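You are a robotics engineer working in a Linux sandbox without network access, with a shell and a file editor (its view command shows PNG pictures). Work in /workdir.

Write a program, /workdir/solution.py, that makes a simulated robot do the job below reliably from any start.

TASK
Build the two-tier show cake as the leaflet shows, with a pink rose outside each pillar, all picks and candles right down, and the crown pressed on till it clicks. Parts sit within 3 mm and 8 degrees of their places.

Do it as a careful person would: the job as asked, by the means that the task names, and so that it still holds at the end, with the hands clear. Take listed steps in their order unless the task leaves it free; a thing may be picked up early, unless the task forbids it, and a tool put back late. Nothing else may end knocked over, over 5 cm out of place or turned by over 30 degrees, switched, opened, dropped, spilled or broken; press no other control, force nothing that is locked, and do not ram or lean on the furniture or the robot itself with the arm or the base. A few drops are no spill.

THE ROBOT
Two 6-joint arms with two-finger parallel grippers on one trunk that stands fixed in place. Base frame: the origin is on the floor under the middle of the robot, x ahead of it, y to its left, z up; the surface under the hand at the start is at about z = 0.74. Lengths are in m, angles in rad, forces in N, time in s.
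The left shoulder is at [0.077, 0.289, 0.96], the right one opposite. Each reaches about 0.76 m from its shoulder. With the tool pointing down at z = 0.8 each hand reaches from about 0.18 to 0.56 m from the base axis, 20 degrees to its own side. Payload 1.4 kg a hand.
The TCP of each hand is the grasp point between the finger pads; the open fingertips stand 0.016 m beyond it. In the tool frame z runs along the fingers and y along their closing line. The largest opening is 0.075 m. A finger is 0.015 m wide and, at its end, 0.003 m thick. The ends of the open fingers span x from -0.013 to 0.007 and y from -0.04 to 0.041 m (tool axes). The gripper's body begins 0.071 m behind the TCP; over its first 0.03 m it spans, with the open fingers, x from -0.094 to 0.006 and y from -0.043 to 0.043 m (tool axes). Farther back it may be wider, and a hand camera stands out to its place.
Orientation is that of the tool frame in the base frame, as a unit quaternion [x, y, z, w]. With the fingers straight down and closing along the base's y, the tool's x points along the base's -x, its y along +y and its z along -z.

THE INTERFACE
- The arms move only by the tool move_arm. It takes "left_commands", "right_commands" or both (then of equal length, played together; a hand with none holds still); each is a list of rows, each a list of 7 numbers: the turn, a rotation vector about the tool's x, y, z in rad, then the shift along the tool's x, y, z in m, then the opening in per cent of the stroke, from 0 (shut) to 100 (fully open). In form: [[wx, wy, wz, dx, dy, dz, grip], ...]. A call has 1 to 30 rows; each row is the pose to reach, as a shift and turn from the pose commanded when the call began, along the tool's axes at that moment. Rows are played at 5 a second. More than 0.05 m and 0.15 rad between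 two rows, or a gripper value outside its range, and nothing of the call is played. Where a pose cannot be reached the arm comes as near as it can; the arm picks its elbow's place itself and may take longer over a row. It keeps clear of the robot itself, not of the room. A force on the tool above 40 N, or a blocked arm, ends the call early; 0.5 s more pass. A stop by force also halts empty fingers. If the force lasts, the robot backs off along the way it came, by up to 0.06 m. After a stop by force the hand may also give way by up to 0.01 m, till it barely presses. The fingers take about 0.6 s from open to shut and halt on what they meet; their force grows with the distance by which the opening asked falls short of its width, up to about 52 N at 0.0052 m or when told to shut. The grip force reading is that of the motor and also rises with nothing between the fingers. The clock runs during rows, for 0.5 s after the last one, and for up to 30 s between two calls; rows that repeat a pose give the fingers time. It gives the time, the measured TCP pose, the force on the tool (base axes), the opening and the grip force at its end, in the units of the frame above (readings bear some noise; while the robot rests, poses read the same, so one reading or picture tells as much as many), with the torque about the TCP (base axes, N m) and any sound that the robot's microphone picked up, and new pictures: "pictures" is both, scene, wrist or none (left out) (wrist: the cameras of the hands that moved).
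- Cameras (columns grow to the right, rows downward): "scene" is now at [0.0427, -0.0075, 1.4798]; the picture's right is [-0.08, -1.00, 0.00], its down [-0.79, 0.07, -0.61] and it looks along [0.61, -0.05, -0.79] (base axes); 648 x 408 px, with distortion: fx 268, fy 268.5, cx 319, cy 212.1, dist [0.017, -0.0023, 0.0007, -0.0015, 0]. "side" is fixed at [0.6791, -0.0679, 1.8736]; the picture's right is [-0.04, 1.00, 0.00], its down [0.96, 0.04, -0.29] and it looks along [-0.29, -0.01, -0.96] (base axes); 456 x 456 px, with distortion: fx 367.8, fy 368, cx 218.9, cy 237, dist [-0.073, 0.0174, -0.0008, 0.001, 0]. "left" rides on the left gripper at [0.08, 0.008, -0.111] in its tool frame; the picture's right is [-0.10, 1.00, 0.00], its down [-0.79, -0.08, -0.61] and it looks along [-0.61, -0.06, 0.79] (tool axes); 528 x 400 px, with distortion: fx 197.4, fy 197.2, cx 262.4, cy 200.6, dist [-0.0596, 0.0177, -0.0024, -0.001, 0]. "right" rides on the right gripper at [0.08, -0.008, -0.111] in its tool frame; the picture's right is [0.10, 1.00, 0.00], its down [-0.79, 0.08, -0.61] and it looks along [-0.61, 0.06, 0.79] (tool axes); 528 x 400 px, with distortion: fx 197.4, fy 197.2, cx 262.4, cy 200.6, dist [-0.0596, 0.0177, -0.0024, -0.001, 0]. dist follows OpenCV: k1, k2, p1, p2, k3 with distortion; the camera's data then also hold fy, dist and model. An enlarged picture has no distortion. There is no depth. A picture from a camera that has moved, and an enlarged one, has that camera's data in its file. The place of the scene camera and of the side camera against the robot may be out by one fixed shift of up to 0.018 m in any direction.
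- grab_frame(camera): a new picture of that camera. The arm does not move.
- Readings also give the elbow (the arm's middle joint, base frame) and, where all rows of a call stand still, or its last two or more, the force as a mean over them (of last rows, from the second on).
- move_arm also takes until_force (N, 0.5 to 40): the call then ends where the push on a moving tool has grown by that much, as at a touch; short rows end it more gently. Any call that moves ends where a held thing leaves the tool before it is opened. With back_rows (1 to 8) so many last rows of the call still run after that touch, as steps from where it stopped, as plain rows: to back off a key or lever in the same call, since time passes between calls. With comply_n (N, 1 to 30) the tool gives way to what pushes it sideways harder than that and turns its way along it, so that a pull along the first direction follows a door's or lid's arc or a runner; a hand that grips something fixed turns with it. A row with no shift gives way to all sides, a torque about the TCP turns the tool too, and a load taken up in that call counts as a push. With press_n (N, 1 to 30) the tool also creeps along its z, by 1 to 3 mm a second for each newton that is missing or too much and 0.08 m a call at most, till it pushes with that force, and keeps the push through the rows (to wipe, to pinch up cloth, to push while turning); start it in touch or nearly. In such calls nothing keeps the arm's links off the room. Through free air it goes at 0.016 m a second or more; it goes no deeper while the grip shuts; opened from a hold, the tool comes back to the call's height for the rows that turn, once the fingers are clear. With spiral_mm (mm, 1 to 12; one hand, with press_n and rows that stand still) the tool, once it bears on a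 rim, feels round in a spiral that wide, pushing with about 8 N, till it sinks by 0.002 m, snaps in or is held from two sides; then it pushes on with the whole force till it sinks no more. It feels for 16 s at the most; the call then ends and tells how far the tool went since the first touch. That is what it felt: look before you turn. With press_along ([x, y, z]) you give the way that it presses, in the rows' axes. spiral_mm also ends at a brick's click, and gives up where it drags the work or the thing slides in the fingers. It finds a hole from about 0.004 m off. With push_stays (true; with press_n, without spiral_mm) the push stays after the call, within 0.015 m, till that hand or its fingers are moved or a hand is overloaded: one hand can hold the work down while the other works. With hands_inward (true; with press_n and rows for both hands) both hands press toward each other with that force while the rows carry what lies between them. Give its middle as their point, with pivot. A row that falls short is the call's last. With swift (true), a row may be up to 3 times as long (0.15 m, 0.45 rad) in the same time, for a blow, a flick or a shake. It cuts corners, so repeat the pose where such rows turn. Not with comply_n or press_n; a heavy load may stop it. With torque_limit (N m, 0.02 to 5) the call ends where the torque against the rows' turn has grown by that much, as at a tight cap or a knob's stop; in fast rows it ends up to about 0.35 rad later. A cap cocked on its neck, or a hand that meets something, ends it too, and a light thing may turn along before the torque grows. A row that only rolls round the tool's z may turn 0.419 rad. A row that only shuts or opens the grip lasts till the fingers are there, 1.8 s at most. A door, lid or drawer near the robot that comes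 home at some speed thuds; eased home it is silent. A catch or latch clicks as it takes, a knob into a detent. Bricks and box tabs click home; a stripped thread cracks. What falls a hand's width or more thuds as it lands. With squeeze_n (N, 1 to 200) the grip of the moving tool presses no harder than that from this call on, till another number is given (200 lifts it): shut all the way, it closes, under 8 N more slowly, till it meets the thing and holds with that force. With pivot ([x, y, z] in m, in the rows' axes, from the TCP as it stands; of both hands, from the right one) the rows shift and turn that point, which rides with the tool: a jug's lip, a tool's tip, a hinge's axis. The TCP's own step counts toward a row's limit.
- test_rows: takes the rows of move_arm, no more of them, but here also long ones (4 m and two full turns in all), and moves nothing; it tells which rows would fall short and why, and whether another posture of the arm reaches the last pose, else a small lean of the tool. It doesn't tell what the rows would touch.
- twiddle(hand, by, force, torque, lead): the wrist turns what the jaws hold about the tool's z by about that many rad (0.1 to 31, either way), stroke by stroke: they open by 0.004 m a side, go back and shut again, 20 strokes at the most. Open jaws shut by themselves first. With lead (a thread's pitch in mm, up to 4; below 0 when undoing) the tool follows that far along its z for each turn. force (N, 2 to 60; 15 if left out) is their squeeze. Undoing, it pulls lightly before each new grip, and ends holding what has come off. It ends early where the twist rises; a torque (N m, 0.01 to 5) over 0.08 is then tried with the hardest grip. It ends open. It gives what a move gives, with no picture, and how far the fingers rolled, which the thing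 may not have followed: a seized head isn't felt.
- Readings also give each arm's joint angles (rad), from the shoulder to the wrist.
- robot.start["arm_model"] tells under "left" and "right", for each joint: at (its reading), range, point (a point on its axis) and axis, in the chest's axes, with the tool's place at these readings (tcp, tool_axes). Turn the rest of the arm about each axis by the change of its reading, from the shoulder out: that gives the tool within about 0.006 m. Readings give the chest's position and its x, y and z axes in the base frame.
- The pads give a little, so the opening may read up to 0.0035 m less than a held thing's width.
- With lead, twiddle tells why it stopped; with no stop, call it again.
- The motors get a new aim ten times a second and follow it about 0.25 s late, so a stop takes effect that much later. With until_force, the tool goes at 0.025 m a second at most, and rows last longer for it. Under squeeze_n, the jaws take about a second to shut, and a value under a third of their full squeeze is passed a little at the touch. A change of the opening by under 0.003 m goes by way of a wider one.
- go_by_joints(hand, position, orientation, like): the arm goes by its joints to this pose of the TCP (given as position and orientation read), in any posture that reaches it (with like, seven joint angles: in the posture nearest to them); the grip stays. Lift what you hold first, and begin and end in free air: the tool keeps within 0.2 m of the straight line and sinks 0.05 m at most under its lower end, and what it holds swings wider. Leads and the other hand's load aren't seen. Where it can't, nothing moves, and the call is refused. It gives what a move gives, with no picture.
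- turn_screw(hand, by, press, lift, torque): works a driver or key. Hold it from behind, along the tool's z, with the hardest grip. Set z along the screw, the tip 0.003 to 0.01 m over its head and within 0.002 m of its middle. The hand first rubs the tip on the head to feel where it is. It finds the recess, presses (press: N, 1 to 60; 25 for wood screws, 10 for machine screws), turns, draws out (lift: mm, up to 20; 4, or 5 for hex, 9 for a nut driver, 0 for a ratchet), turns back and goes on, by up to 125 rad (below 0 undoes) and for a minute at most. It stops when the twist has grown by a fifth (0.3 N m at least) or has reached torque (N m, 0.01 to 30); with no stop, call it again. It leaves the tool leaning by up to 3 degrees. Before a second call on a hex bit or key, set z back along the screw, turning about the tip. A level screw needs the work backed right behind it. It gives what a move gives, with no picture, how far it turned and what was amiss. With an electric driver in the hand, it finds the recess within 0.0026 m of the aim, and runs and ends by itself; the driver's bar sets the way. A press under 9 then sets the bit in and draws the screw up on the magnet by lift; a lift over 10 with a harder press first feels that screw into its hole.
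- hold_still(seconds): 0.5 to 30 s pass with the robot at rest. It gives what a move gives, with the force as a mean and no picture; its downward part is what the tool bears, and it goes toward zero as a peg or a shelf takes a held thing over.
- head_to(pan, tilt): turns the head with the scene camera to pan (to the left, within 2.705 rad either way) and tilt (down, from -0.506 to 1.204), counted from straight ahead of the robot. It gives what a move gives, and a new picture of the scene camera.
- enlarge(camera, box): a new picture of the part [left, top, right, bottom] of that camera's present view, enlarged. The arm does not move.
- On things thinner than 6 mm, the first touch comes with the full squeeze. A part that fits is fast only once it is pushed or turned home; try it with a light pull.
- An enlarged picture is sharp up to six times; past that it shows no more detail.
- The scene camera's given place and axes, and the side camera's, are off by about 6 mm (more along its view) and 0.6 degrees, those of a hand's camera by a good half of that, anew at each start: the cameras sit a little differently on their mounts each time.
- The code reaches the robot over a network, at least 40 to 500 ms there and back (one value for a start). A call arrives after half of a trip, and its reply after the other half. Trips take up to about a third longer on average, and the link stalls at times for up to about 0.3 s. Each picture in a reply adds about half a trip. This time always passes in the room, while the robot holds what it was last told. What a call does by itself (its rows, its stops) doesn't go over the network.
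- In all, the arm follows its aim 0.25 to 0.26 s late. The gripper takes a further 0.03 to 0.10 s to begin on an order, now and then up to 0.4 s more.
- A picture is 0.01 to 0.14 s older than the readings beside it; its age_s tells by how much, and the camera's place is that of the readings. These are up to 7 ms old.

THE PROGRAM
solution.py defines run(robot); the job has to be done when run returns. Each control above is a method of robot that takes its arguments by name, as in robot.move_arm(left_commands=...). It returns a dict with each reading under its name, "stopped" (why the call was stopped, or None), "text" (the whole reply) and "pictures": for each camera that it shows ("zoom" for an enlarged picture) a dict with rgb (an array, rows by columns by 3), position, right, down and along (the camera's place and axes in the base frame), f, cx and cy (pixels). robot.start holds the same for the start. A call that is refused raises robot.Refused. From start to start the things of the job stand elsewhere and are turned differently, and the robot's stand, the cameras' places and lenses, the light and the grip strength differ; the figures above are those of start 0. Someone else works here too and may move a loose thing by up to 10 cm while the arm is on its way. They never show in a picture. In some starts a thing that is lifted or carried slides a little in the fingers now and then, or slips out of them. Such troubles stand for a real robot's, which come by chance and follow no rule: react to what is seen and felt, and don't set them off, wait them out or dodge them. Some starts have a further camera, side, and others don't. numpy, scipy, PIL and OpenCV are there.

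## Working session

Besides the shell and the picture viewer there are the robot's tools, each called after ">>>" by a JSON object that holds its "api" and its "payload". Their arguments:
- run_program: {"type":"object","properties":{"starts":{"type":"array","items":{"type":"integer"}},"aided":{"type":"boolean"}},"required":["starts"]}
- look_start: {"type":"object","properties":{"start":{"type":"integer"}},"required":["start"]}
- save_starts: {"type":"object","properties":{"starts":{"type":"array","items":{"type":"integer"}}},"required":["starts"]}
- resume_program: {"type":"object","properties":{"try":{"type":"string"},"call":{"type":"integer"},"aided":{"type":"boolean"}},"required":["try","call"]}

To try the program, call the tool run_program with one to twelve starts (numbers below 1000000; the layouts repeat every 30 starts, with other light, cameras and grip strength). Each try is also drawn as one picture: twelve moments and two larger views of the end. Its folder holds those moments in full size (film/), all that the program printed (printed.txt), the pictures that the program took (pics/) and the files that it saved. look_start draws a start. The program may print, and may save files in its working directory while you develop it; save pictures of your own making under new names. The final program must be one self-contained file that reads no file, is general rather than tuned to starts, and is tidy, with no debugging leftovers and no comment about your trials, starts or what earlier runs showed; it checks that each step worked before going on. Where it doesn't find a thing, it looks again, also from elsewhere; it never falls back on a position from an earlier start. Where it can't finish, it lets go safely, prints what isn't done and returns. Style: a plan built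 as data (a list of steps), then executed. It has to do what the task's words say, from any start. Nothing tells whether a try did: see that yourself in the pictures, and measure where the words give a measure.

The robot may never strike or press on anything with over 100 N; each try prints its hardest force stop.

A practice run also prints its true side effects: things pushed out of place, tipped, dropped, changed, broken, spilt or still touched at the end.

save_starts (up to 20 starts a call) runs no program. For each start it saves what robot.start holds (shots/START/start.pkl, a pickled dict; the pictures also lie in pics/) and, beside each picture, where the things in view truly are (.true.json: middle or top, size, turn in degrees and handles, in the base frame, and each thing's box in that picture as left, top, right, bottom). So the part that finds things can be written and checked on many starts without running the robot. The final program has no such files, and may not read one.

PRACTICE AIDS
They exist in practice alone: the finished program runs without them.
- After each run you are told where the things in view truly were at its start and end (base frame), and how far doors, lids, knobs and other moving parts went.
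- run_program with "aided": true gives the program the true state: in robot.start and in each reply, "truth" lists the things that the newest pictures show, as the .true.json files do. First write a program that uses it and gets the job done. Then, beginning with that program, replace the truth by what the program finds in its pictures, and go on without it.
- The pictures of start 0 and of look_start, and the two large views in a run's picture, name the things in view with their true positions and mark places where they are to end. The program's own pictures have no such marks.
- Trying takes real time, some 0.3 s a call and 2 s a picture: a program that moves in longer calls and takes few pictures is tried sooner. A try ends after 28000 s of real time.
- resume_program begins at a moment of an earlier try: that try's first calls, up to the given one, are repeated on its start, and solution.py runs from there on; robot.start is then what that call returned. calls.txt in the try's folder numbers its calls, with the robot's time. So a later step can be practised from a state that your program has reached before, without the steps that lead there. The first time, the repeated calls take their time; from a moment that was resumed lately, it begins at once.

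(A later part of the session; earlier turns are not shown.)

```bash
cd /workdir; cat src/b_parts.py
```

```text
# ---------------------------------------------------------------- the parts

@dataclass(frozen=True)
class Part:
    """A turned part. Its origin is its foot; heights count from there."""
    name: str
    profile: tuple          # (height, radius) in mm
    head: tuple = ()        # the rough profile of a top that is told by its colour alone
    colour: str = "white"
    pick: float = 0.0       # length that goes into a hole
    hold: float = 0.0       # height at which the fingers take it
    width: float = 0.0      # its width there
    smooth: float = 1.0     # height up to which the profile is exact
    squeeze: float = 20.0
    floors: tuple = (RACK_FLOOR,)       # heights at which its foot may be found, the usual one first
    jags: tuple = ()        # (height, radius) of the valleys and the tips of a ring of six points

    @property
    def length(self):
        return max(height for height, _ in self.profile + self.head + self.jags) / 1000

    @property
    def radius(self):
        return max(radius for _, radius in self.profile + self.head + self.jags) / 1000

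    def hull(self, low=0.0):
        """Points round what there is of it above a height."""
        return np.vstack([ring(radius / 1000, 12) + UP * max(height / 1000, low)
                          for height, radius in self.profile + self.head + self.jags])


PILLAR = Part("pillar", ((0, 0), (0, 0.8), (10, 5.3), (28, 5.3), (28, 11), (32, 11), (34, 8.5), (60, 8), (63, 11),
                         (74, 11), (74, 0)), pick=0.028, hold=0.066, width=0.022)
PINK = Part("pink rose", ((0, 0), (0, 0.8), (9, 4), (28, 4), (28, 10), (30, 14), (31, 14), (31, 0)),
            ((31, 0), (31, 10.5), (36, 13.5), (42, 16.5), (44, 16), (48, 12), (51, 5), (51, 0)),
            "pink", pick=0.028, hold=0.044, width=0.03, smooth=0.0275)
YELLOW = replace(PINK, name="yellow rose", colour="yellow")
CANDLE = Part("candle", ((0, 0), (0, 0.9), (6.6, 3), (17.6, 3), (17.6, 5), (20.5, 5.2), (20.5, 8), (24.3, 8), (24.3, 5.6),
                         (58, 5.6), (61, 1.7), (61, 0)), colour="blue", pick=0.018, hold=0.048, width=0.011)
CROWN = Part("crown", ((0.7, 0), (0.7, 13.9), (1.2, 14.8), (2.2, 15.1), (3.1, 14.7), (3.5, 13.5), (8.3, 13.5), (12.4, 14.1),
                       (16.6, 14.8), (21.6, 11.8), (23.4, 10), (23.8, 0)), colour="red", hold=0.017, width=0.028,
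             squeeze=200, floors=FLOORS, jags=((16.6, 15.5), (29, 17.6)))
POST = Part("post", ((0, 0), (0, 7.7), (49.7, 7.85), (50, 7.5), (50, 4.3), (56.6, 4.3), (58, 3.3), (58, 0)),
            colour="gold", hold=0.03, width=0.016, squeeze=200, floors=tuple(floor + 0.054 for floor in FLOORS))
PLATE = Part("plate", ((0, 0), (0, 66), (3, 66), (3, 57), (40, 57), (46, 54), (46, 0)))
STUD = 0.008                                        # length of the post's top that goes into the crown
PEGS = ring(0.042, 6) @ spin(UP * np.pi / 6).T      # between the candle holes; every second one is there
PEG = 0.008                                         # length of a peg under the plate


class Tier:
    """A tier's pose (the middle of its top), its holes and the parts that stand in them."""

    def __init__(self, name, holes, radii, period, radius, level):
        self.name, self.holes, self.radii, self.period = name, holes, np.array(radii), period
        self.radius, self.level = radius, level
        self.pose = None
        self.parts = {}

    @property
    def empty(self):
        return [hole for hole in range(len(self.holes)) if hole not in self.parts]

    def seat(self, hole, part):
        """Where the foot of a part is when it is right down in a hole."""
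        return self.pose @ (self.holes[hole] - UP * part.pick)

    def around(self):
        return np.vstack([self.pose @ ring(self.radius, 12), self.pose.p + UP * 0.05])


# ---------------------------------------------------------------- finding things

def outline(profile, eye, jags=()):
    """Points and steps along the outline of a turned shape, in its own frame, as seen from eye."""
    height, radius = np.array(profile, float).T / 1000
    run = np.r_[0, np.cumsum(np.hypot(np.diff(height), np.diff(radius)))]
    at = np.unique(np.r_[run, np.arange(0, run[-1], 0.001)].round(5))
    mesh = np.interp(at, run, radius)[:, None, None] * ring(1, 48) + np.interp(at, run, height)[:, None, None] * UP
    beside = np.roll(mesh, -1, 1)
    front = (np.cross(beside[1:] - mesh[:-1], mesh[1:] - beside[:-1]) * (eye - mesh[:-1])).sum(2) > 0
    level, upright = front[1:] != front[:-1], front != np.roll(front, 1, 1)
    start = np.vstack([mesh[1:-1][level], mesh[:-1][upright]])
    end = np.vstack([beside[1:-1][level], mesh[1:][upright]])
    if jags:
        corners = np.array([(place * jag[1] + UP * jag[0]) / 1000 for place, jag in zip(ring(1, 12), jags * 6)])
        zigzag = np.linspace(corners, np.roll(corners, -1, 0), 13)
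        start, end = np.vstack([start, *zigzag[:-1]]), np.vstack([end, *zigzag[1:]])
    middle = (start + end) / 2
    sight = middle + np.linspace(0.002, 0.03, 15)[:, None, None] * unit(eye)
    seen = (apart(sight, 0) > np.interp(sight[..., 2], height, radius, left=0, right=0) - 0.0003).all(0)
    return middle[seen], (end - start)[seen]


def edge_field(image, blur):
    """Direction and clearness of the edges in an image, with faint ones raised to the level of strong ones."""
    image = cv2.GaussianBlur(image, (0, 0), blur)
    gx, gy = (np.atleast_3d(cv2.Sobel(image, -1, *way, scale=0.31 * np.hypot(blur, 1))) for way in ((1, 0), (0, 1)))
    xx, yy, xy = (gx * gx).mean(2), (gy * gy).mean(2), (gx * gy).mean(2)
    peak = cv2.dilate(xx + yy, np.ones((2 * int(2 * blur) + 3,) * 2, np.uint8))
    return np.dstack([xx - yy, 2 * xy, xx + yy]) / (peak + 0.04 ** 2)[..., None]


class Outline:
    """The outline that a part at a pose has in a view, and how well edges of the picture bear it out."""

    def __init__(self, view, part, pose, low):
        eye = pose.inverse() @ view.camera.p
        points, steps = outline(part.profile, eye, part.jags)
        keep = (points[:, 2] > low) & (points[:, 2] < part.smooth)
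        points, steps = points[keep], steps[keep]
        if part.head:
            points, steps = map(np.vstack, zip((points, steps), outline(part.head, eye)))
        self.points, self.ragged = points, np.arange(len(points)) >= keep.sum()
        along = view.project(pose @ (points + steps)) - view.project(pose @ points)
        length = np.linalg.norm(along, axis=1) + 1e-9
        self.across = along[:, ::-1] * [1, -1] / length[:, None]
        self.share = length * np.where(self.ragged, 0.3, 1)
        self.share /= self.share.sum()

    def match(self, fields, pixels):
        """For each row of pixels, one for each point: from 0 (no edge along the outline) to 1."""
        edges = np.zeros(pixels.shape[:2] + (3,), np.float32)
        for image, chosen in zip(fields, (~self.ragged, self.ragged)):
            if chosen.any():
                edges[:, chosen] = cv2.remap(image, pixels[:, chosen].astype(np.float32), None, cv2.INTER_LINEAR)
        angle = 2 * np.arctan2(self.across[:, 1], self.across[:, 0])
        return np.maximum(2 * (edges[..., 0] * np.cos(angle) + edges[..., 1] * np.sin(angle)) - edges[..., 2], 0)


class Fit:
    """Finds the pose near a guess at which a part's outline lies on edges, and the share of it that does.

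    spread is how far the guess may be out: shifts along its three axes, then tilts about
    the first two through the place where the part is held. The part is hidden below low.
    """

    PRIOR = np.array([1, 1, 1, 1, 1, 0.1])

    def __init__(self, view, part, guess, spread, low=-1.0):
        self.view, self.part, self.guess, self.low = view, part, guess, low
        self.spread = np.r_[spread, np.radians(5 if part.jags else 0)]
        self.pivot, self.scale = UP * part.hold, view.scale(guess.p)
        coarse, fine = self.fields(max(0.0006, self.spread[:3].max() / 7)), self.fields(0.00012)
        starts = [x for yaw in (range(-5, 6, 2) if part.jags else [0]) for x in self.search(coarse, yaw)]
        results = [self.snap(fine, self.snap(fine, x, 0.0012)[0], 0.0006) for x in starts]
        x, _ = max(results, key=lambda result: result[1] - 0.004 * result[0][:5] @ result[0][:5])
        x, self.share = self.snap(fine, x, 0.0005)
        self.pose = self.placed(np.r_[x[:5], 0])

    def fields(self, blur):
        light = np.log(self.view.rgb.astype(np.float32) + 12)
        paint = cv2.morphologyEx(self.view.colour(self.part.colour), cv2.MORPH_CLOSE, np.ones((5, 5), np.uint8))
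        return (edge_field(light, max(1.0, blur * self.scale)),
                edge_field(paint.astype(np.float32), max(1.0, max(blur, 0.0008) * self.scale)))

    def placed(self, x):
        turn = Rotation.from_euler("XYZ", x[3:] * self.spread[3:]).as_matrix()
        return self.guess @ Pose(x[:3] * self.spread[:3] + self.pivot - turn @ self.pivot, turn)

    def pixels(self, xs, points):
        turns = Rotation.from_euler("XYZ", xs[:, 3:] * self.spread[3:]).as_matrix()
        moved = (points - self.pivot) @ turns.transpose(0, 2, 1) + self.pivot + xs[:, None, :3] * self.spread[:3]
        return self.view.project(self.guess @ moved)

    def search(self, fields, yaw):
        """A few distinct starting points, by trying many at random."""
        random, middle = np.random.default_rng(0), np.r_[np.zeros(5), yaw]
        line = Outline(self.view, self.part, self.placed(middle), self.low)
        xs = middle + random.normal(0, [1.3] * 5 + [0.6], (4000, 6))
        for step in (0.3, 0.15, 0.08, 0.04):
            score = line.match(fields, self.pixels(xs, line.points)) @ line.share - 0.003 * (xs[:, :5] ** 2).sum(1)
            order = np.argsort(-score)[:400]
            marks, starts = self.pixels(xs[order], line.points[::10]) / self.scale, [0]
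            for k in range(1, len(order)):
                if len(starts) < 4 and np.abs(marks[starts] - marks[k]).max((1, 2)).min() > 0.0015:
                    starts.append(k)
            best = xs[order[starts]]
            xs = np.vstack([best, np.repeat(best, 150, 0) + random.normal(0, step, (150 * len(best), 6))])
        return best

    def snap(self, fields, x, reach):
        """Draws the outline to the nearest edges within reach."""
        line = Outline(self.view, self.part, self.placed(x), self.low)
        start, way = self.pixels(x[None], line.points)[0], np.linspace(-1, 1, 31)[:, None]
        steps = way * np.where(line.ragged, 0.0025, reach) * self.scale
        match = line.match(fields, start + steps[..., None] * line.across)
        peak = (match * (1 - 0.3 * way ** 2)).argmax(0).clip(1, 29)
        before, top, after = (match[peak + k, np.arange(len(peak))] for k in (-1, 0, 1))
        found = (peak - 15 + np.clip((after - before) / (4 * top - 2 * before - 2 * after + 1e-6), -1, 1)) * steps[16]
        noise = np.where(line.ragged, 0.0006 * self.scale, max(0.00013 * self.scale, 0.5))

        def misses(y):
            return (((self.pixels(y[None], line.points)[0] - start) * line.across).sum(1) - found) / noise

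        def cost(y):
            return np.r_[np.sqrt(20 * line.share * top) * np.arctan(misses(y) / 2) * 2, y * self.PRIOR]

        x = least_squares(cost, x, method="lm", ftol=1e-4).x
        return x, line.share @ (np.minimum(top * 2, 1) * np.exp(-(misses(x) / 2.5) ** 2))


def fit_holes(view, tier, guess, spread):
    """The pose near guess that puts a tier's empty holes on dark spots, and the holes that it does.

    spread is how far the guess may be out: three shifts, then three turns about its middle.
    """
    spots, holes, spread = view.dark_spots(), np.array(tier.empty), np.array(spread, float)
    x, seen = np.zeros(6), []

    def placed(y):
        return Pose(guess.p + y[:3] * spread[:3], spin(y[3:] * spread[3:]) @ guess.R)

    for reach in (0.012, 0.007, 0.004, 0.002) if len(spots) and len(holes) else ():
        middles, areas = view.discs(placed(x), tier.holes[holes], tier.radii[holes])
        gaps = np.linalg.norm(middles[:, None] - spots[:, :2], axis=2)
        gaps[np.abs(np.log(areas[:, None] / spots[:, 2])) > 0.7] = np.inf
        paired = gaps.min(1) < reach * view.scale(guess.p)
        seen, targets = holes[paired], spots[gaps.argmin(1)[paired], :2]
        if not len(seen):
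            break
        x = least_squares(lambda y: np.r_[(view.discs(placed(y), tier.holes[seen], tier.radii[seen])[0]
                                           - targets).ravel() / 0.2, y], x, method="lm").x
    return placed(x), [int(hole) for hole in seen]


def spot_parts(view, part, foot):
    """Rough places of all that looks like this part standing with its foot at a height."""
    mask, shape = view.colour(part.colour), part.hull(part.pick)
    if part.colour == "white":
        racks = np.zeros_like(mask)
        for pixels in blobs(view.colour("wood"), least=mask.size / 100):
            cv2.fillConvexPoly(racks, cv2.convexHull(pixels.astype(np.int32)), 1)
        mask &= cv2.erode(racks, np.ones((5, 5), np.uint8))
    mask = cv2.morphologyEx(cv2.morphologyEx(mask, cv2.MORPH_CLOSE, np.ones((3, 3), np.uint8)),
                            cv2.MORPH_OPEN, np.ones((3, 3), np.uint8))
    places = []
    for pixels in blobs(mask, least=25):
        place = view.on_level(pixels.mean(0), foot + part.hold) - UP * part.hold
        share = len(pixels) / cv2.contourArea(cv2.convexHull(view.project(place + shape).astype(np.float32)))
        if part.colour == "white":
            ground = view.on_level(pixels, foot + part.pick)
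            nearest = ground[apart(ground, view.camera.p).argmin()]
            place = nearest + part.radius * unit(flat(nearest - view.camera.p)) - UP * part.pick
        if 0.25 < share < 1.3 and view.shows(place + shape).all():
            places.append(place)
    return places


def match_pattern(view, tier):
    """Poses of a level tier that explain most dark spots and coloured parts, anywhere in the view."""
    spots = view.dark_spots()
    marks = view.on_level(spots[:, :2], tier.level)
    _, areas = view.discs(Pose(np.zeros(3)), marks, np.full(len(marks), tier.radii.mean()))
    found = [(mark, None) for mark in marks[np.abs(np.log(spots[:, 2] / areas)) < 0.9]]
    for part in set(tier.parts.values()) - {PILLAR}:
        found += [(place, part) for place in spot_parts(view, part, tier.level - part.pick)]
    if len(found) < 3:
        return []
    seen, model = np.array([place[:2] for place, _ in found]) @ [1, 1j], tier.holes[:, :2] @ [1, 1j]
    alike = np.array([[tier.parts.get(hole) == part for _, part in found] for hole in range(len(model))])
    hole, mark = np.nonzero(alike)
    one, other = np.triu_indices(len(hole), 1)
    span = model[hole[one]] - model[hole[other]]
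    turn = (seen[mark[one]] - seen[mark[other]]) / (span + 1e-9)
    usable = (np.abs(span) > 0.035) & (np.abs(np.abs(turn) - 1) < 0.15)
    turn = turn[usable]
    centre = seen[mark[one[usable]]] - turn * model[hole[one[usable]]]
    gaps = np.where(alike, np.abs((centre[:, None] + turn[:, None] * model)[..., None] - seen), 1).min(2)
    score = np.exp(-(gaps / 0.006) ** 2).sum(1)
    poses = []
    for k in np.argsort(-score):
        if score[k] < max(2.7, 0.4 * len(model), score.max() - 0.8):
            break
        yaw = np.angle(turn[k])
        if all(abs(wrap(yaw - pose.yaw)) > 0.2 for pose in poses):
            poses.append(Pose(np.array([centre[k].real, centre[k].imag, tier.level]), spin(UP * yaw)))
    return poses


def sight_tier(view, tier, guess):
    """A tier's pose in the frame of a camera whose own pose may be some degrees out, or None."""
    best, most = None, 5
    for pitch in (0, -0.06, 0.06, -0.12, 0.12):
        tilted = replace(view, camera=view.camera @ Pose(np.zeros(3), spin([pitch, 0, 0])))
        for pose in match_pattern(tilted, tier)[:1]:
            turn = wrap(pose.yaw - guess.yaw, tier.period)
            pose, seen = fit_holes(tilted, tier, Pose(pose.p, spin(UP * turn) @ guess.R), [0.02] * 3 + [0.1] * 3)
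            if len(seen) > most:
                best, most = tilted.camera.inverse() @ pose, len(seen)
    return best


def evidence(view, tier, pose, seen):
    """The share of a tier's holes and coloured parts, of those in view, that show where a pose has them."""
    masks = {part: view.colour(part.colour) for part in set(tier.parts.values()) - {PILLAR}}
    marks = [hole in seen for hole in tier.empty if view.shows(pose @ tier.holes[hole], 6)]
    for hole, part in tier.parts.items():
        head = pose @ (tier.holes[hole] + UP * (part.hold - part.pick))
        if part in masks and view.shows(head, 6):
            marks.append(view.sample(masks[part], head + ring(0.003, 8)).mean() > 0.5)
    return sum(marks) / max(len(marks), 4)


def locate_tier(view, tier):
    """The pose of a tier that stands anywhere in a view, or None."""
    best, most = None, 0.0
    for pose in match_pattern(view, tier):
        pose, seen = fit_holes(view, tier, pose, [0.01, 0.01, 0.001, 0.01, 0.01, 0.1])
        pose, score = level(pose.p, tier.level, pose.yaw), evidence(view, tier, pose, seen)
        if score < 0.65:
            continue
        for hole in (hole for hole, part in tier.parts.items() if part is PILLAR):
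            guess = Pose(pose @ (tier.holes[hole] - UP * PILLAR.pick))
            score += Fit(view, PILLAR, guess, [0.002, 0.002, 0.001, 0.005, 0.005], PILLAR.pick).share
        score += 0.02 * (1 + np.cos(pose.yaw - tier.pose.yaw)) if tier.pose else 0
        if score > most:
            best, most = pose, score
    return best


def whiteness(view, tier, pose=None):
    """The colour that a tier's white top has in a view."""
    colour = np.median(view.sample(view.rgb, (pose or tier.pose) @ ring(tier.radius * 0.55, 40)), 0) + 1.0
    return colour / colour.mean()
```

```bash
cd /workdir; cat src/c_arm.py; cat src/z_hook.py
```

```text
# ---------------------------------------------------------------- the arms

STROKE = 0.075
PLAY = 0.016                                # how much wider than a part the fingers open
GRIP = np.array([0.0, 0.0, 0.006])          # where a part's axis crosses the pads, in the tool's frame
FINGERTIP = np.array([0.005, 0.0012, 0.016])
STIFFNESS = np.array([80, 80, 80, 10, 10, 10])      # of the joints' motors, N m per rad
FINGER = ((0.016, -0.009, 0.002), (0.0, -0.012, 0.004), (-0.015, -0.022, 0.007), (-0.029, -0.036, 0.013),
          (-0.045, -0.055, 0.02), (-0.06, -0.075, 0.027))   # z, the back edge's x, thickness
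BENT = 0.42                                 # the elbow stays this far from straight, where the arm is ill to steer
FLAWS = np.array([0, -0.017, 0, 0, 0, 0, 0.0012, 0.002, 0.0025, 0.0003, 0, 0, 0])       # see Chain.sway
FLAW_SPREAD = np.array([0.02, 0.012, 0.012, 0.05, 0.04, 0.05, 0.0006, 0.0006, 0.0006, 0.0003, 0.02, 0.02, 0.01])
TRUEST = np.array([0.32, 0.11, 0.98])       # in front of the trunk the flaws shift the tool least


class Stopped(Trouble):
    """A move was cut short."""


class Arm:
    """One arm, moved and read in true poses: its joints' offsets and sag are found by calibration."""

    def __init__(self, robot, hand):
        self.robot, self.hand, self.side = robot, hand, 1 if hand == "left" else -1
        self.chain = Chain(robot.start, hand)
        self.base = self.chain.points[0]
        self.flaws, self.lens_turn, self.lens_shift = FLAWS, np.zeros(3), np.zeros(3)
        self.part = self.held = self.source = None      # what it holds, its pose in the tool's frame, and where it stood
        self.clicked = self.astray = False
        self.read(robot.start)
        self.aim, self.opening = self.q, self.width
        self.lens = View.of(robot.start["pictures"][hand])
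        self.mount = self.chain.pose(self.q).inverse() @ self.lens.camera

    def read(self, reply):
        """The joint angles are refined by the tool's pose, which is read more finely."""
        angles, position, orientation, self.width = (
            reply[self.hand + key] for key in ("_joint angles", "_position", "_orientation", "_gripper_width"))
        coarse = np.array(angles)[Chain.JOINTS]
        fine = self.chain.solve(Pose(np.array(position), Rotation.from_quat(orientation).as_matrix()), coarse, -0.05)
        self.q = coarse if fine is None else fine

    def angles(self, q):
        """The true joint angles for those read."""
        return q + self.chain.sway(q) @ self.flaws

    def true(self, q):
        return self.chain.pose(self.angles(q))

    @property
    def eye(self):
        """The camera's pose in the tool's frame."""
        return Pose(self.mount.p + self.lens_shift, spin(self.lens_turn) @ self.mount.R)

    @property
    def tool(self):
        return self.true(self.q)

    @property
    def goal(self):
        return self.true(self.aim)

    def azimuth(self, point):
        return heading(point - self.base)

    def outward(self, point):
        return unit(flat(point - self.base))

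    def joints(self, pose, near=None):
        """The angles that are read when the tool is truly at a pose."""
        def solve(goal, start):
            q = self.chain.solve(goal, start)
            if q is None:
                raise Trouble("a place is out of reach")
            return q

        q = solve(pose, self.aim if near is None else near)
        read = self.chain.pose(q - self.chain.sway(q)[:, :10] @ self.flaws[:10]) + -self.flaws[10:]
        for _ in range(6):
            q = solve(read, q)
            here = self.true(q)
            if np.linalg.norm(pose.p - here.p) < 5e-5:
                break
            read = Pose(read.p + pose.p - here.p, pose.R @ here.R.T @ read.R)
        return q

    def elbow(self, pose):
        """How far the elbow is from straight at a pose; zero if that is out of reach."""
        try:
            q = self.joints(pose)
        except Trouble:
            return 0.0
        both, (low, high) = np.array([q, self.angles(q)]), self.chain.limits.T
        return both[:, 2].min() - self.chain.straight if (np.minimum(both - low, high - both) > 0.06).all() else 0.0

    def reaches(self, pose):
        return self.elbow(pose) > BENT

    def allows(self, *poses):
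        """Whether the robot itself finds these poses in reach and clear of its body."""
        text = self.robot.test_rows(**{self.hand + "_commands": self.rows([self.joints(pose) for pose in poses])})["text"]
        return "fall short" not in text

    def above(self, pose, height):
        """The pose raised to a height, and moved in or out as far as that needs."""
        raised = pose + UP * max(0, height - pose.p[2])
        for inward in sorted(np.arange(-15, 70) * 0.004, key=abs):
            if self.reaches(raised + -inward * self.outward(pose.p)):
                return raised + -inward * self.outward(pose.p)
        raise Trouble("a place is out of reach")

    def shape(self, width):
        """Points on the camera and on fingers that open and shut on something this wide, in the tool's frame."""
        fingers = [[x, side * (width / 2 + out), z] for z, back, thick in FINGER for side in (-1, 1)
                   for x in np.linspace(back, 0.006, 4) for out in (0, PLAY / 2, PLAY / 2 + thick)]
        cube = [[x, y, z] for x in (-0.014, 0, 0.014) for y in (-0.014, 0, 0.014) for z in (-0.026, -0.013, 0)]
        return np.vstack([fingers, self.eye @ cube])

    def rows(self, path):
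        start, grip = self.chain.pose(self.aim).inverse(), float(np.clip(100 * self.opening / STROKE, 0, 100))
        poses = [start @ self.chain.pose(q) for q in path]
        return [[*map(float, unspin(pose.R)), *map(float, pose.p), grip] for pose in poses]

    def play(self, path, **options):
        for first in range(0, len(path), 30):
            part = path[first:first + 30]
            reply = self.robot.move_arm(**{self.hand + "_commands": self.rows(part)}, **options)
            self.read(reply)
            self.aim, self.clicked = part[-1], self.clicked or any(sound in reply["text"] for sound in ("snap", "click"))
            if reply["stopped"] or "out of reach" in reply["text"]:
                self.aim, self.astray = self.q, True
                raise Stopped(reply["stopped"] or "a place is out of reach")

    def reset(self):
        """After a move that fell short, gives the arm its aim anew, as rows only tell it changes."""
        if self.astray or np.linalg.norm(self.tool.p - self.goal.p) > 0.02:
            pose = self.chain.pose(self.aim)
            note("RESET before", ((self.chain.pose(self.q).p - pose.p) * 1e3).round(1), np.degrees(self.q - self.aim).round(1))
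            self.read(self.robot.go_by_joints(hand=self.hand, position=pose.p.tolist(), like=np.insert(self.aim, 2, 0).tolist(),
                                              orientation=Rotation.from_matrix(pose.R).as_quat().tolist()))
            note("RESET after", ((self.chain.pose(self.q).p - pose.p) * 1e3).round(1), np.degrees(self.q - self.aim).round(1))
            self.astray = False

    def line(self, start, pose, step):
        """Joint angles along the straight way from start to a true pose."""
        end = self.joints(pose, start)
        first, last, path = self.chain.pose(start), self.chain.pose(end), [start]
        turn = unspin(last.R @ first.R.T)
        count = int(max(np.linalg.norm(last.p - first.p) / step, np.linalg.norm(turn) / 0.1)) + 1
        for share in np.arange(1, count) / count:
            q = self.chain.solve(Pose(first.p + share * (last.p - first.p), spin(share * turn) @ first.R), path[-1])
            path.append(start + share * (end - start) if q is None else q)
        return path[1:] + [end]

    def sweep(self, start, pose):
        """Joint angles along the way on which all joints turn evenly."""
        end = self.joints(pose, start)
        first, last = self.chain.pose(start), self.chain.pose(end)
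        count = int(max(np.linalg.norm(last.p - first.p) / 0.028, np.abs(end - start).max() / 0.09,
                        np.linalg.norm(unspin(last.R @ first.R.T)) / 0.09)) + 1
        return [start + (end - start) * share for share in np.arange(1, count + 1) / count]

    def go(self, *poses, step=0.02, **options):
        """Goes straight through the poses and comes to rest."""
        path = [self.aim]
        for pose in poses:
            path += self.line(path[-1], pose, step)
        self.play(path[1:] + path[-1:], **options)

    def travel(self, pose, height):
        """Goes to a pose by way of a height."""
        path = self.line(self.aim, self.above(self.goal, height), 0.025) if self.goal.p[2] < height - 0.005 else [self.aim]
        path += self.sweep(path[-1], self.above(pose, height))
        path += self.line(path[-1], pose, 0.012)
        self.play(path + path[-1:] * 2)

    def steer(self, pose, hop=False, step=0.008):
        """Brings the tool to a pose nearby, allowing for how far it trails its command.

        The hop makes it arrive from above, so that the joints' friction is as it was.
        """
        tool, goal = self.tool, self.goal
        target = Pose(goal.p + pose.p - tool.p, pose.R @ tool.R.T @ goal.R)
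        self.go(*[self.above(target, target.p[2] + 0.018)] * (2 if hop else 0), target, step=step)

    def levers(self, point):
        """How a point of the tool moves with each joint."""
        tool, axes, at = self.chain.walk(self.angles(self.q))
        return np.cross(axes, tool @ point - at)

    def ease(self, end, step):
        """Turns the joints evenly to nearby angles."""
        count = int(np.linalg.norm(self.chain.pose(end).p - self.chain.pose(self.aim).p) / step) + 1
        self.play([self.aim + (end - self.aim) * share for share in np.arange(1, count + 1) / count] + [end])

    def nudge(self, point, shift):
        """Shifts a point of the tool by a few millimetres with shoulder and wrist alone, which do that most finely."""
        end = self.aim.copy()
        end[[1, 3, 4]] += np.linalg.solve(self.levers(point)[[1, 3, 4]].T, shift)
        self.ease(end, 0.003)

    def press(self, point, force):
        """Pushes straight down with a point of the tool, by commanding each joint as far ahead as that takes."""
        self.ease(self.q + self.levers(point) @ (-force * UP) / STIFFNESS, 0.012)

    def set_fingers(self, opening, **options):
        self.opening = opening
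        self.play([self.aim] * 4, **options)

    def look(self, points=None, pad=8, box=None):
        """An enlarged picture of these points."""
        box = box or replace(self.lens, camera=self.tool @ self.eye).box(points, pad)
        view = View.of(self.robot.enlarge(camera=self.hand, box=box)["pictures"]["zoom"], self.lens.white)
        return replace(view, camera=self.tool @ self.eye)

    def find_fingertips(self):
        """Finds where the camera sits against the open fingers, seen over something white."""
        tips = np.array([FINGERTIP * [1, side, 1] + [0, side * self.width / 2, 0] for side in (-1, 1)])
        view = self.look(self.tool @ tips, pad=22)
        grey = cv2.GaussianBlur(view.rgb.astype(np.float32).mean(2), (0, 0), 0.7)
        scale, found = view.scale(self.tool @ tips[0]), []
        for pixels in blobs(grey < np.percentile(grey, [2, 60]).mean(), least=1000):
            top = pixels[:, 1].min()
            if top > 0 and pixels[:, 1].max() == len(grey) - 1:
                found.append([pixels[pixels[:, 1] < top + 0.0012 * scale, 0].mean(), top - 0.5])
        if len(found) != 2:
            return False
        fit = least_squares(lambda shift: (replace(view, camera=self.eye + shift).project(tips) - sorted(found)).ravel(),
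                            np.zeros(3))
        if np.linalg.norm(fit.x) > 0.015 or np.abs(fit.fun).max() > 0.001 * scale:
            return False
        self.lens_shift = self.lens_shift + fit.x
        return True

    def calibrate(self, sightings, guess, leeway):
        """Fits the flaws to sightings (joint angles, a level tier's pose in the camera's frame) of one tier.

        Returns the tier's pose, near guess by about leeway, and each sighting's misfit in units of what is usual.
        """
        spread = np.r_[FLAW_SPREAD, [0.005] * 3, leeway, leeway, 8 * leeway, [0.002] * len(sightings)]
        usual = np.r_[FLAWS, np.zeros(len(spread) - len(FLAWS))]
        sways = [self.chain.sway(q) for q, _ in sightings]
        front = Pose(TRUEST * [1, self.side, 1], facing(0, 0))
        home = self.chain.solve(front, self.chain.rest)
        home_sway = self.chain.sway(home)

        def apply(y):
            x = usual + y * spread
            self.flaws, self.lens_turn = x[:13], x[13:16]
            return Pose(guess.p + [x[16], x[17], 0], spin(UP * x[18]) @ guess.R), x[19:]

        def misfit(y):
            (tier, plays), eye, errors = apply(y), self.eye, []
            for (q, seen), sway, play in zip(sightings, sways, plays):
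                pose = self.chain.pose(q + sway @ self.flaws + np.eye(6)[0] * play) @ eye @ seen
                errors += [(pose.p - tier.p) / 0.0008, unspin(pose.R @ tier.R.T) / 0.003]
            drift = self.chain.pose(home + home_sway @ self.flaws).p - front.p
            return np.r_[np.ravel(errors), drift / [0.003, 0.008, 0.003], y]

        fit = least_squares(misfit, np.zeros(len(spread)), method="lm", ftol=1e-4)
        return apply(fit.x)[0], np.sqrt((fit.fun[:6 * len(sightings)].reshape(-1, 6) ** 2).mean(1))


# ======== development hook (not part of the final program)
import pickle as _pk, traceback as _tb, sys as _sys, time as _time, base64 as _b64, zlib as _z
np.set_printoptions(precision=4, suppress=True, linewidth=200)
_DBG = open('dbg.txt', 'w', buffering=1); _print = print
def note(*a, **k): _print(*a, file=_DBG, **k)
def print(*a, **k): note(*a, **k); _print(*a, **k)
def trace(job):
    e = _sys.exc_info()[1]; print('   @', job.robot.n, type(e).__name__, [(f.name, f.lineno) for f in _tb.extract_tb(e.__traceback__)[2:]][-3:])
    job.robot.enlarge(camera='scene', box=[100, 40, 548, 368])
    for a in job.arms.values(): a.look(box=[0, 0, 528, 400])
_LOG = []; _STATE = None; _STEP = [0]; _SKIP = ()
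class _Robot:
    def __init__(s, r): s.r = r; s.start = r.start; s.Refused = r.Refused; s.now = 0; s.n = 0; s.truth = None; s.last = r.start
    def __getattr__(s, k):
        f = getattr(s.r, k)
        def g(**kw):
            r = f(**kw); s.n += 1; s.now = r.get('time', s.now) or s.now; s.truth = r.get('truth', s.truth)
            extra = [l for l in r['text'].split('\n') if not l.startswith(('left_', 'right_', 'chest', 'head', 'time', 'left joints', 'right joints'))]
            if k in ('move_arm', 'hold_still', 'go_by_joints'):
                s.last = r
                _LOG.append(dict(tag='move', n=s.n, kw=kw, r={a: b for a, b in r.items() if a != 'pictures'}))
                if extra or r['stopped']: note('   !!', s.n, s.now, r['stopped'], extra)
            if k == 'test_rows' and 'fall short' in r['text']: note('   test', r['text'][:110].replace('\n', ' '))
            if k == 'enlarge' and kw['camera'] == 'scene':
                _LOG.append(dict(tag='scene', n=s.n, view=_pack(View.of(r['pictures']['zoom'])), truth=r.get('truth')))
            return r
        return g
def _pack(v): return dict(png=cv2.imencode('.jpg', v.rgb, [cv2.IMWRITE_JPEG_QUALITY, 95, cv2.IMWRITE_JPEG_SAMPLING_FACTOR, cv2.IMWRITE_JPEG_SAMPLING_FACTOR_444])[1], f=v.f, c=v.centre, p=v.camera.p, R=v.camera.R, white=v.white)
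_look = Arm.look
def _look2(s, *a, **k):
    v = _look(s, *a, **k); f = _sys._getframe(1)
    while f.f_code.co_name in ('measure',): f = f.f_back
    _LOG.append(dict(tag=f.f_code.co_name, n=s.robot.n, hand=s.hand, view=_pack(v), tool=(s.tool.p, s.tool.R), q=s.q, aim=s.aim, width=s.width, truth=s.robot.truth, fits=[]))
    return v
Arm.look = _look2
_fit = Fit.__init__
def _fit2(s, view, part, guess, spread, low=-1.0):
    _fit(s, view, part, guess, spread, low)
    for e in _LOG[::-1]:
        if 'view' in e and np.array_equal(e['view']['c'], view.centre):
            e.setdefault('fits', []).append(dict(part=part.name, guess=(guess.p, guess.R), spread=spread, low=low, pose=(s.pose.p, s.pose.R), share=s.share)); e['view']['white'] = view.white; break
Fit.__init__ = _fit2
def _flat(o):
    if isinstance(o, Part): return ('@part', o.name)
    if isinstance(o, _Robot): return ('@robot',)
    if isinstance(o, View): o = replace(o, rgb=np.zeros(o.rgb.shape, np.uint8))
    if isinstance(o, (Job, Arm, Tier, Chain, Pose, View)): return ('@obj', type(o).__name__, {k: _flat(v) for k, v in vars(o).items() if k != 'heard'})
    if isinstance(o, dict): return ('@dict', [(_flat(k), _flat(v)) for k, v in o.items()])
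    if isinstance(o, list): return [_flat(v) for v in o]
    return o
def _unflat(o, r):
    if isinstance(o, list): return [_unflat(v, r) for v in o]
    if not (isinstance(o, tuple) and o and isinstance(o[0], str)): return o
    if o[0] == '@part': return {p.name: p for p in globals().values() if isinstance(p, Part)}[o[1]]
    if o[0] == '@robot': return r
    if o[0] == '@dict': return {_unflat(k, r): _unflat(v, r) for k, v in o[1]}
    x = object.__new__(globals()[o[1]]); x.__dict__.update({k: _unflat(v, r) for k, v in o[2].items()})
    return x
def log(tag, **k): _LOG.append(dict(tag=tag, **k))
def checkpoint(job):
    _LOG.append(dict(tag='state', n=job.robot.n, step=_STEP[0], state=_z.compress(_pk.dumps(_flat(job)))))
_run = run
def run(robot):
    global PLAN, Job
    r = _Robot(robot); t0 = _time.process_time()
    def wrapped(k, f):
        def g(job, *a):
            _STEP[0] = k; checkpoint(job); note('==', PLAN0[k][0], r.n, r.now); return f(job, *a)
        return g
    PLAN0 = list(PLAN); first = 0
    if _STATE:
        first, r.n, blob = _STATE
        job = _unflat(_pk.loads(_z.decompress(_b64.b64decode(blob))), r)
        Job.__init__ = lambda s, robot: s.__dict__.update(job.__dict__)
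    PLAN = [(n, wrapped(k, f), a) for k, (n, f, a) in enumerate(PLAN0) if k >= first and n not in _SKIP]
    try: _run(r)
    except Exception as e:
        print('CRASH', r.n, r.now, repr(e), [(f.name, f.lineno) for f in _tb.extract_tb(e.__traceback__)[2:]])
        try: r.grab_frame(camera='left'); r.grab_frame(camera='right'); r.grab_frame(camera='scene')
        except Exception: pass
    finally:
        _pk.dump(_LOG, open('log.pkl', 'wb')); print('cpu', round(_time.process_time() - t0), 'calls', r.n, 't', r.now)
```

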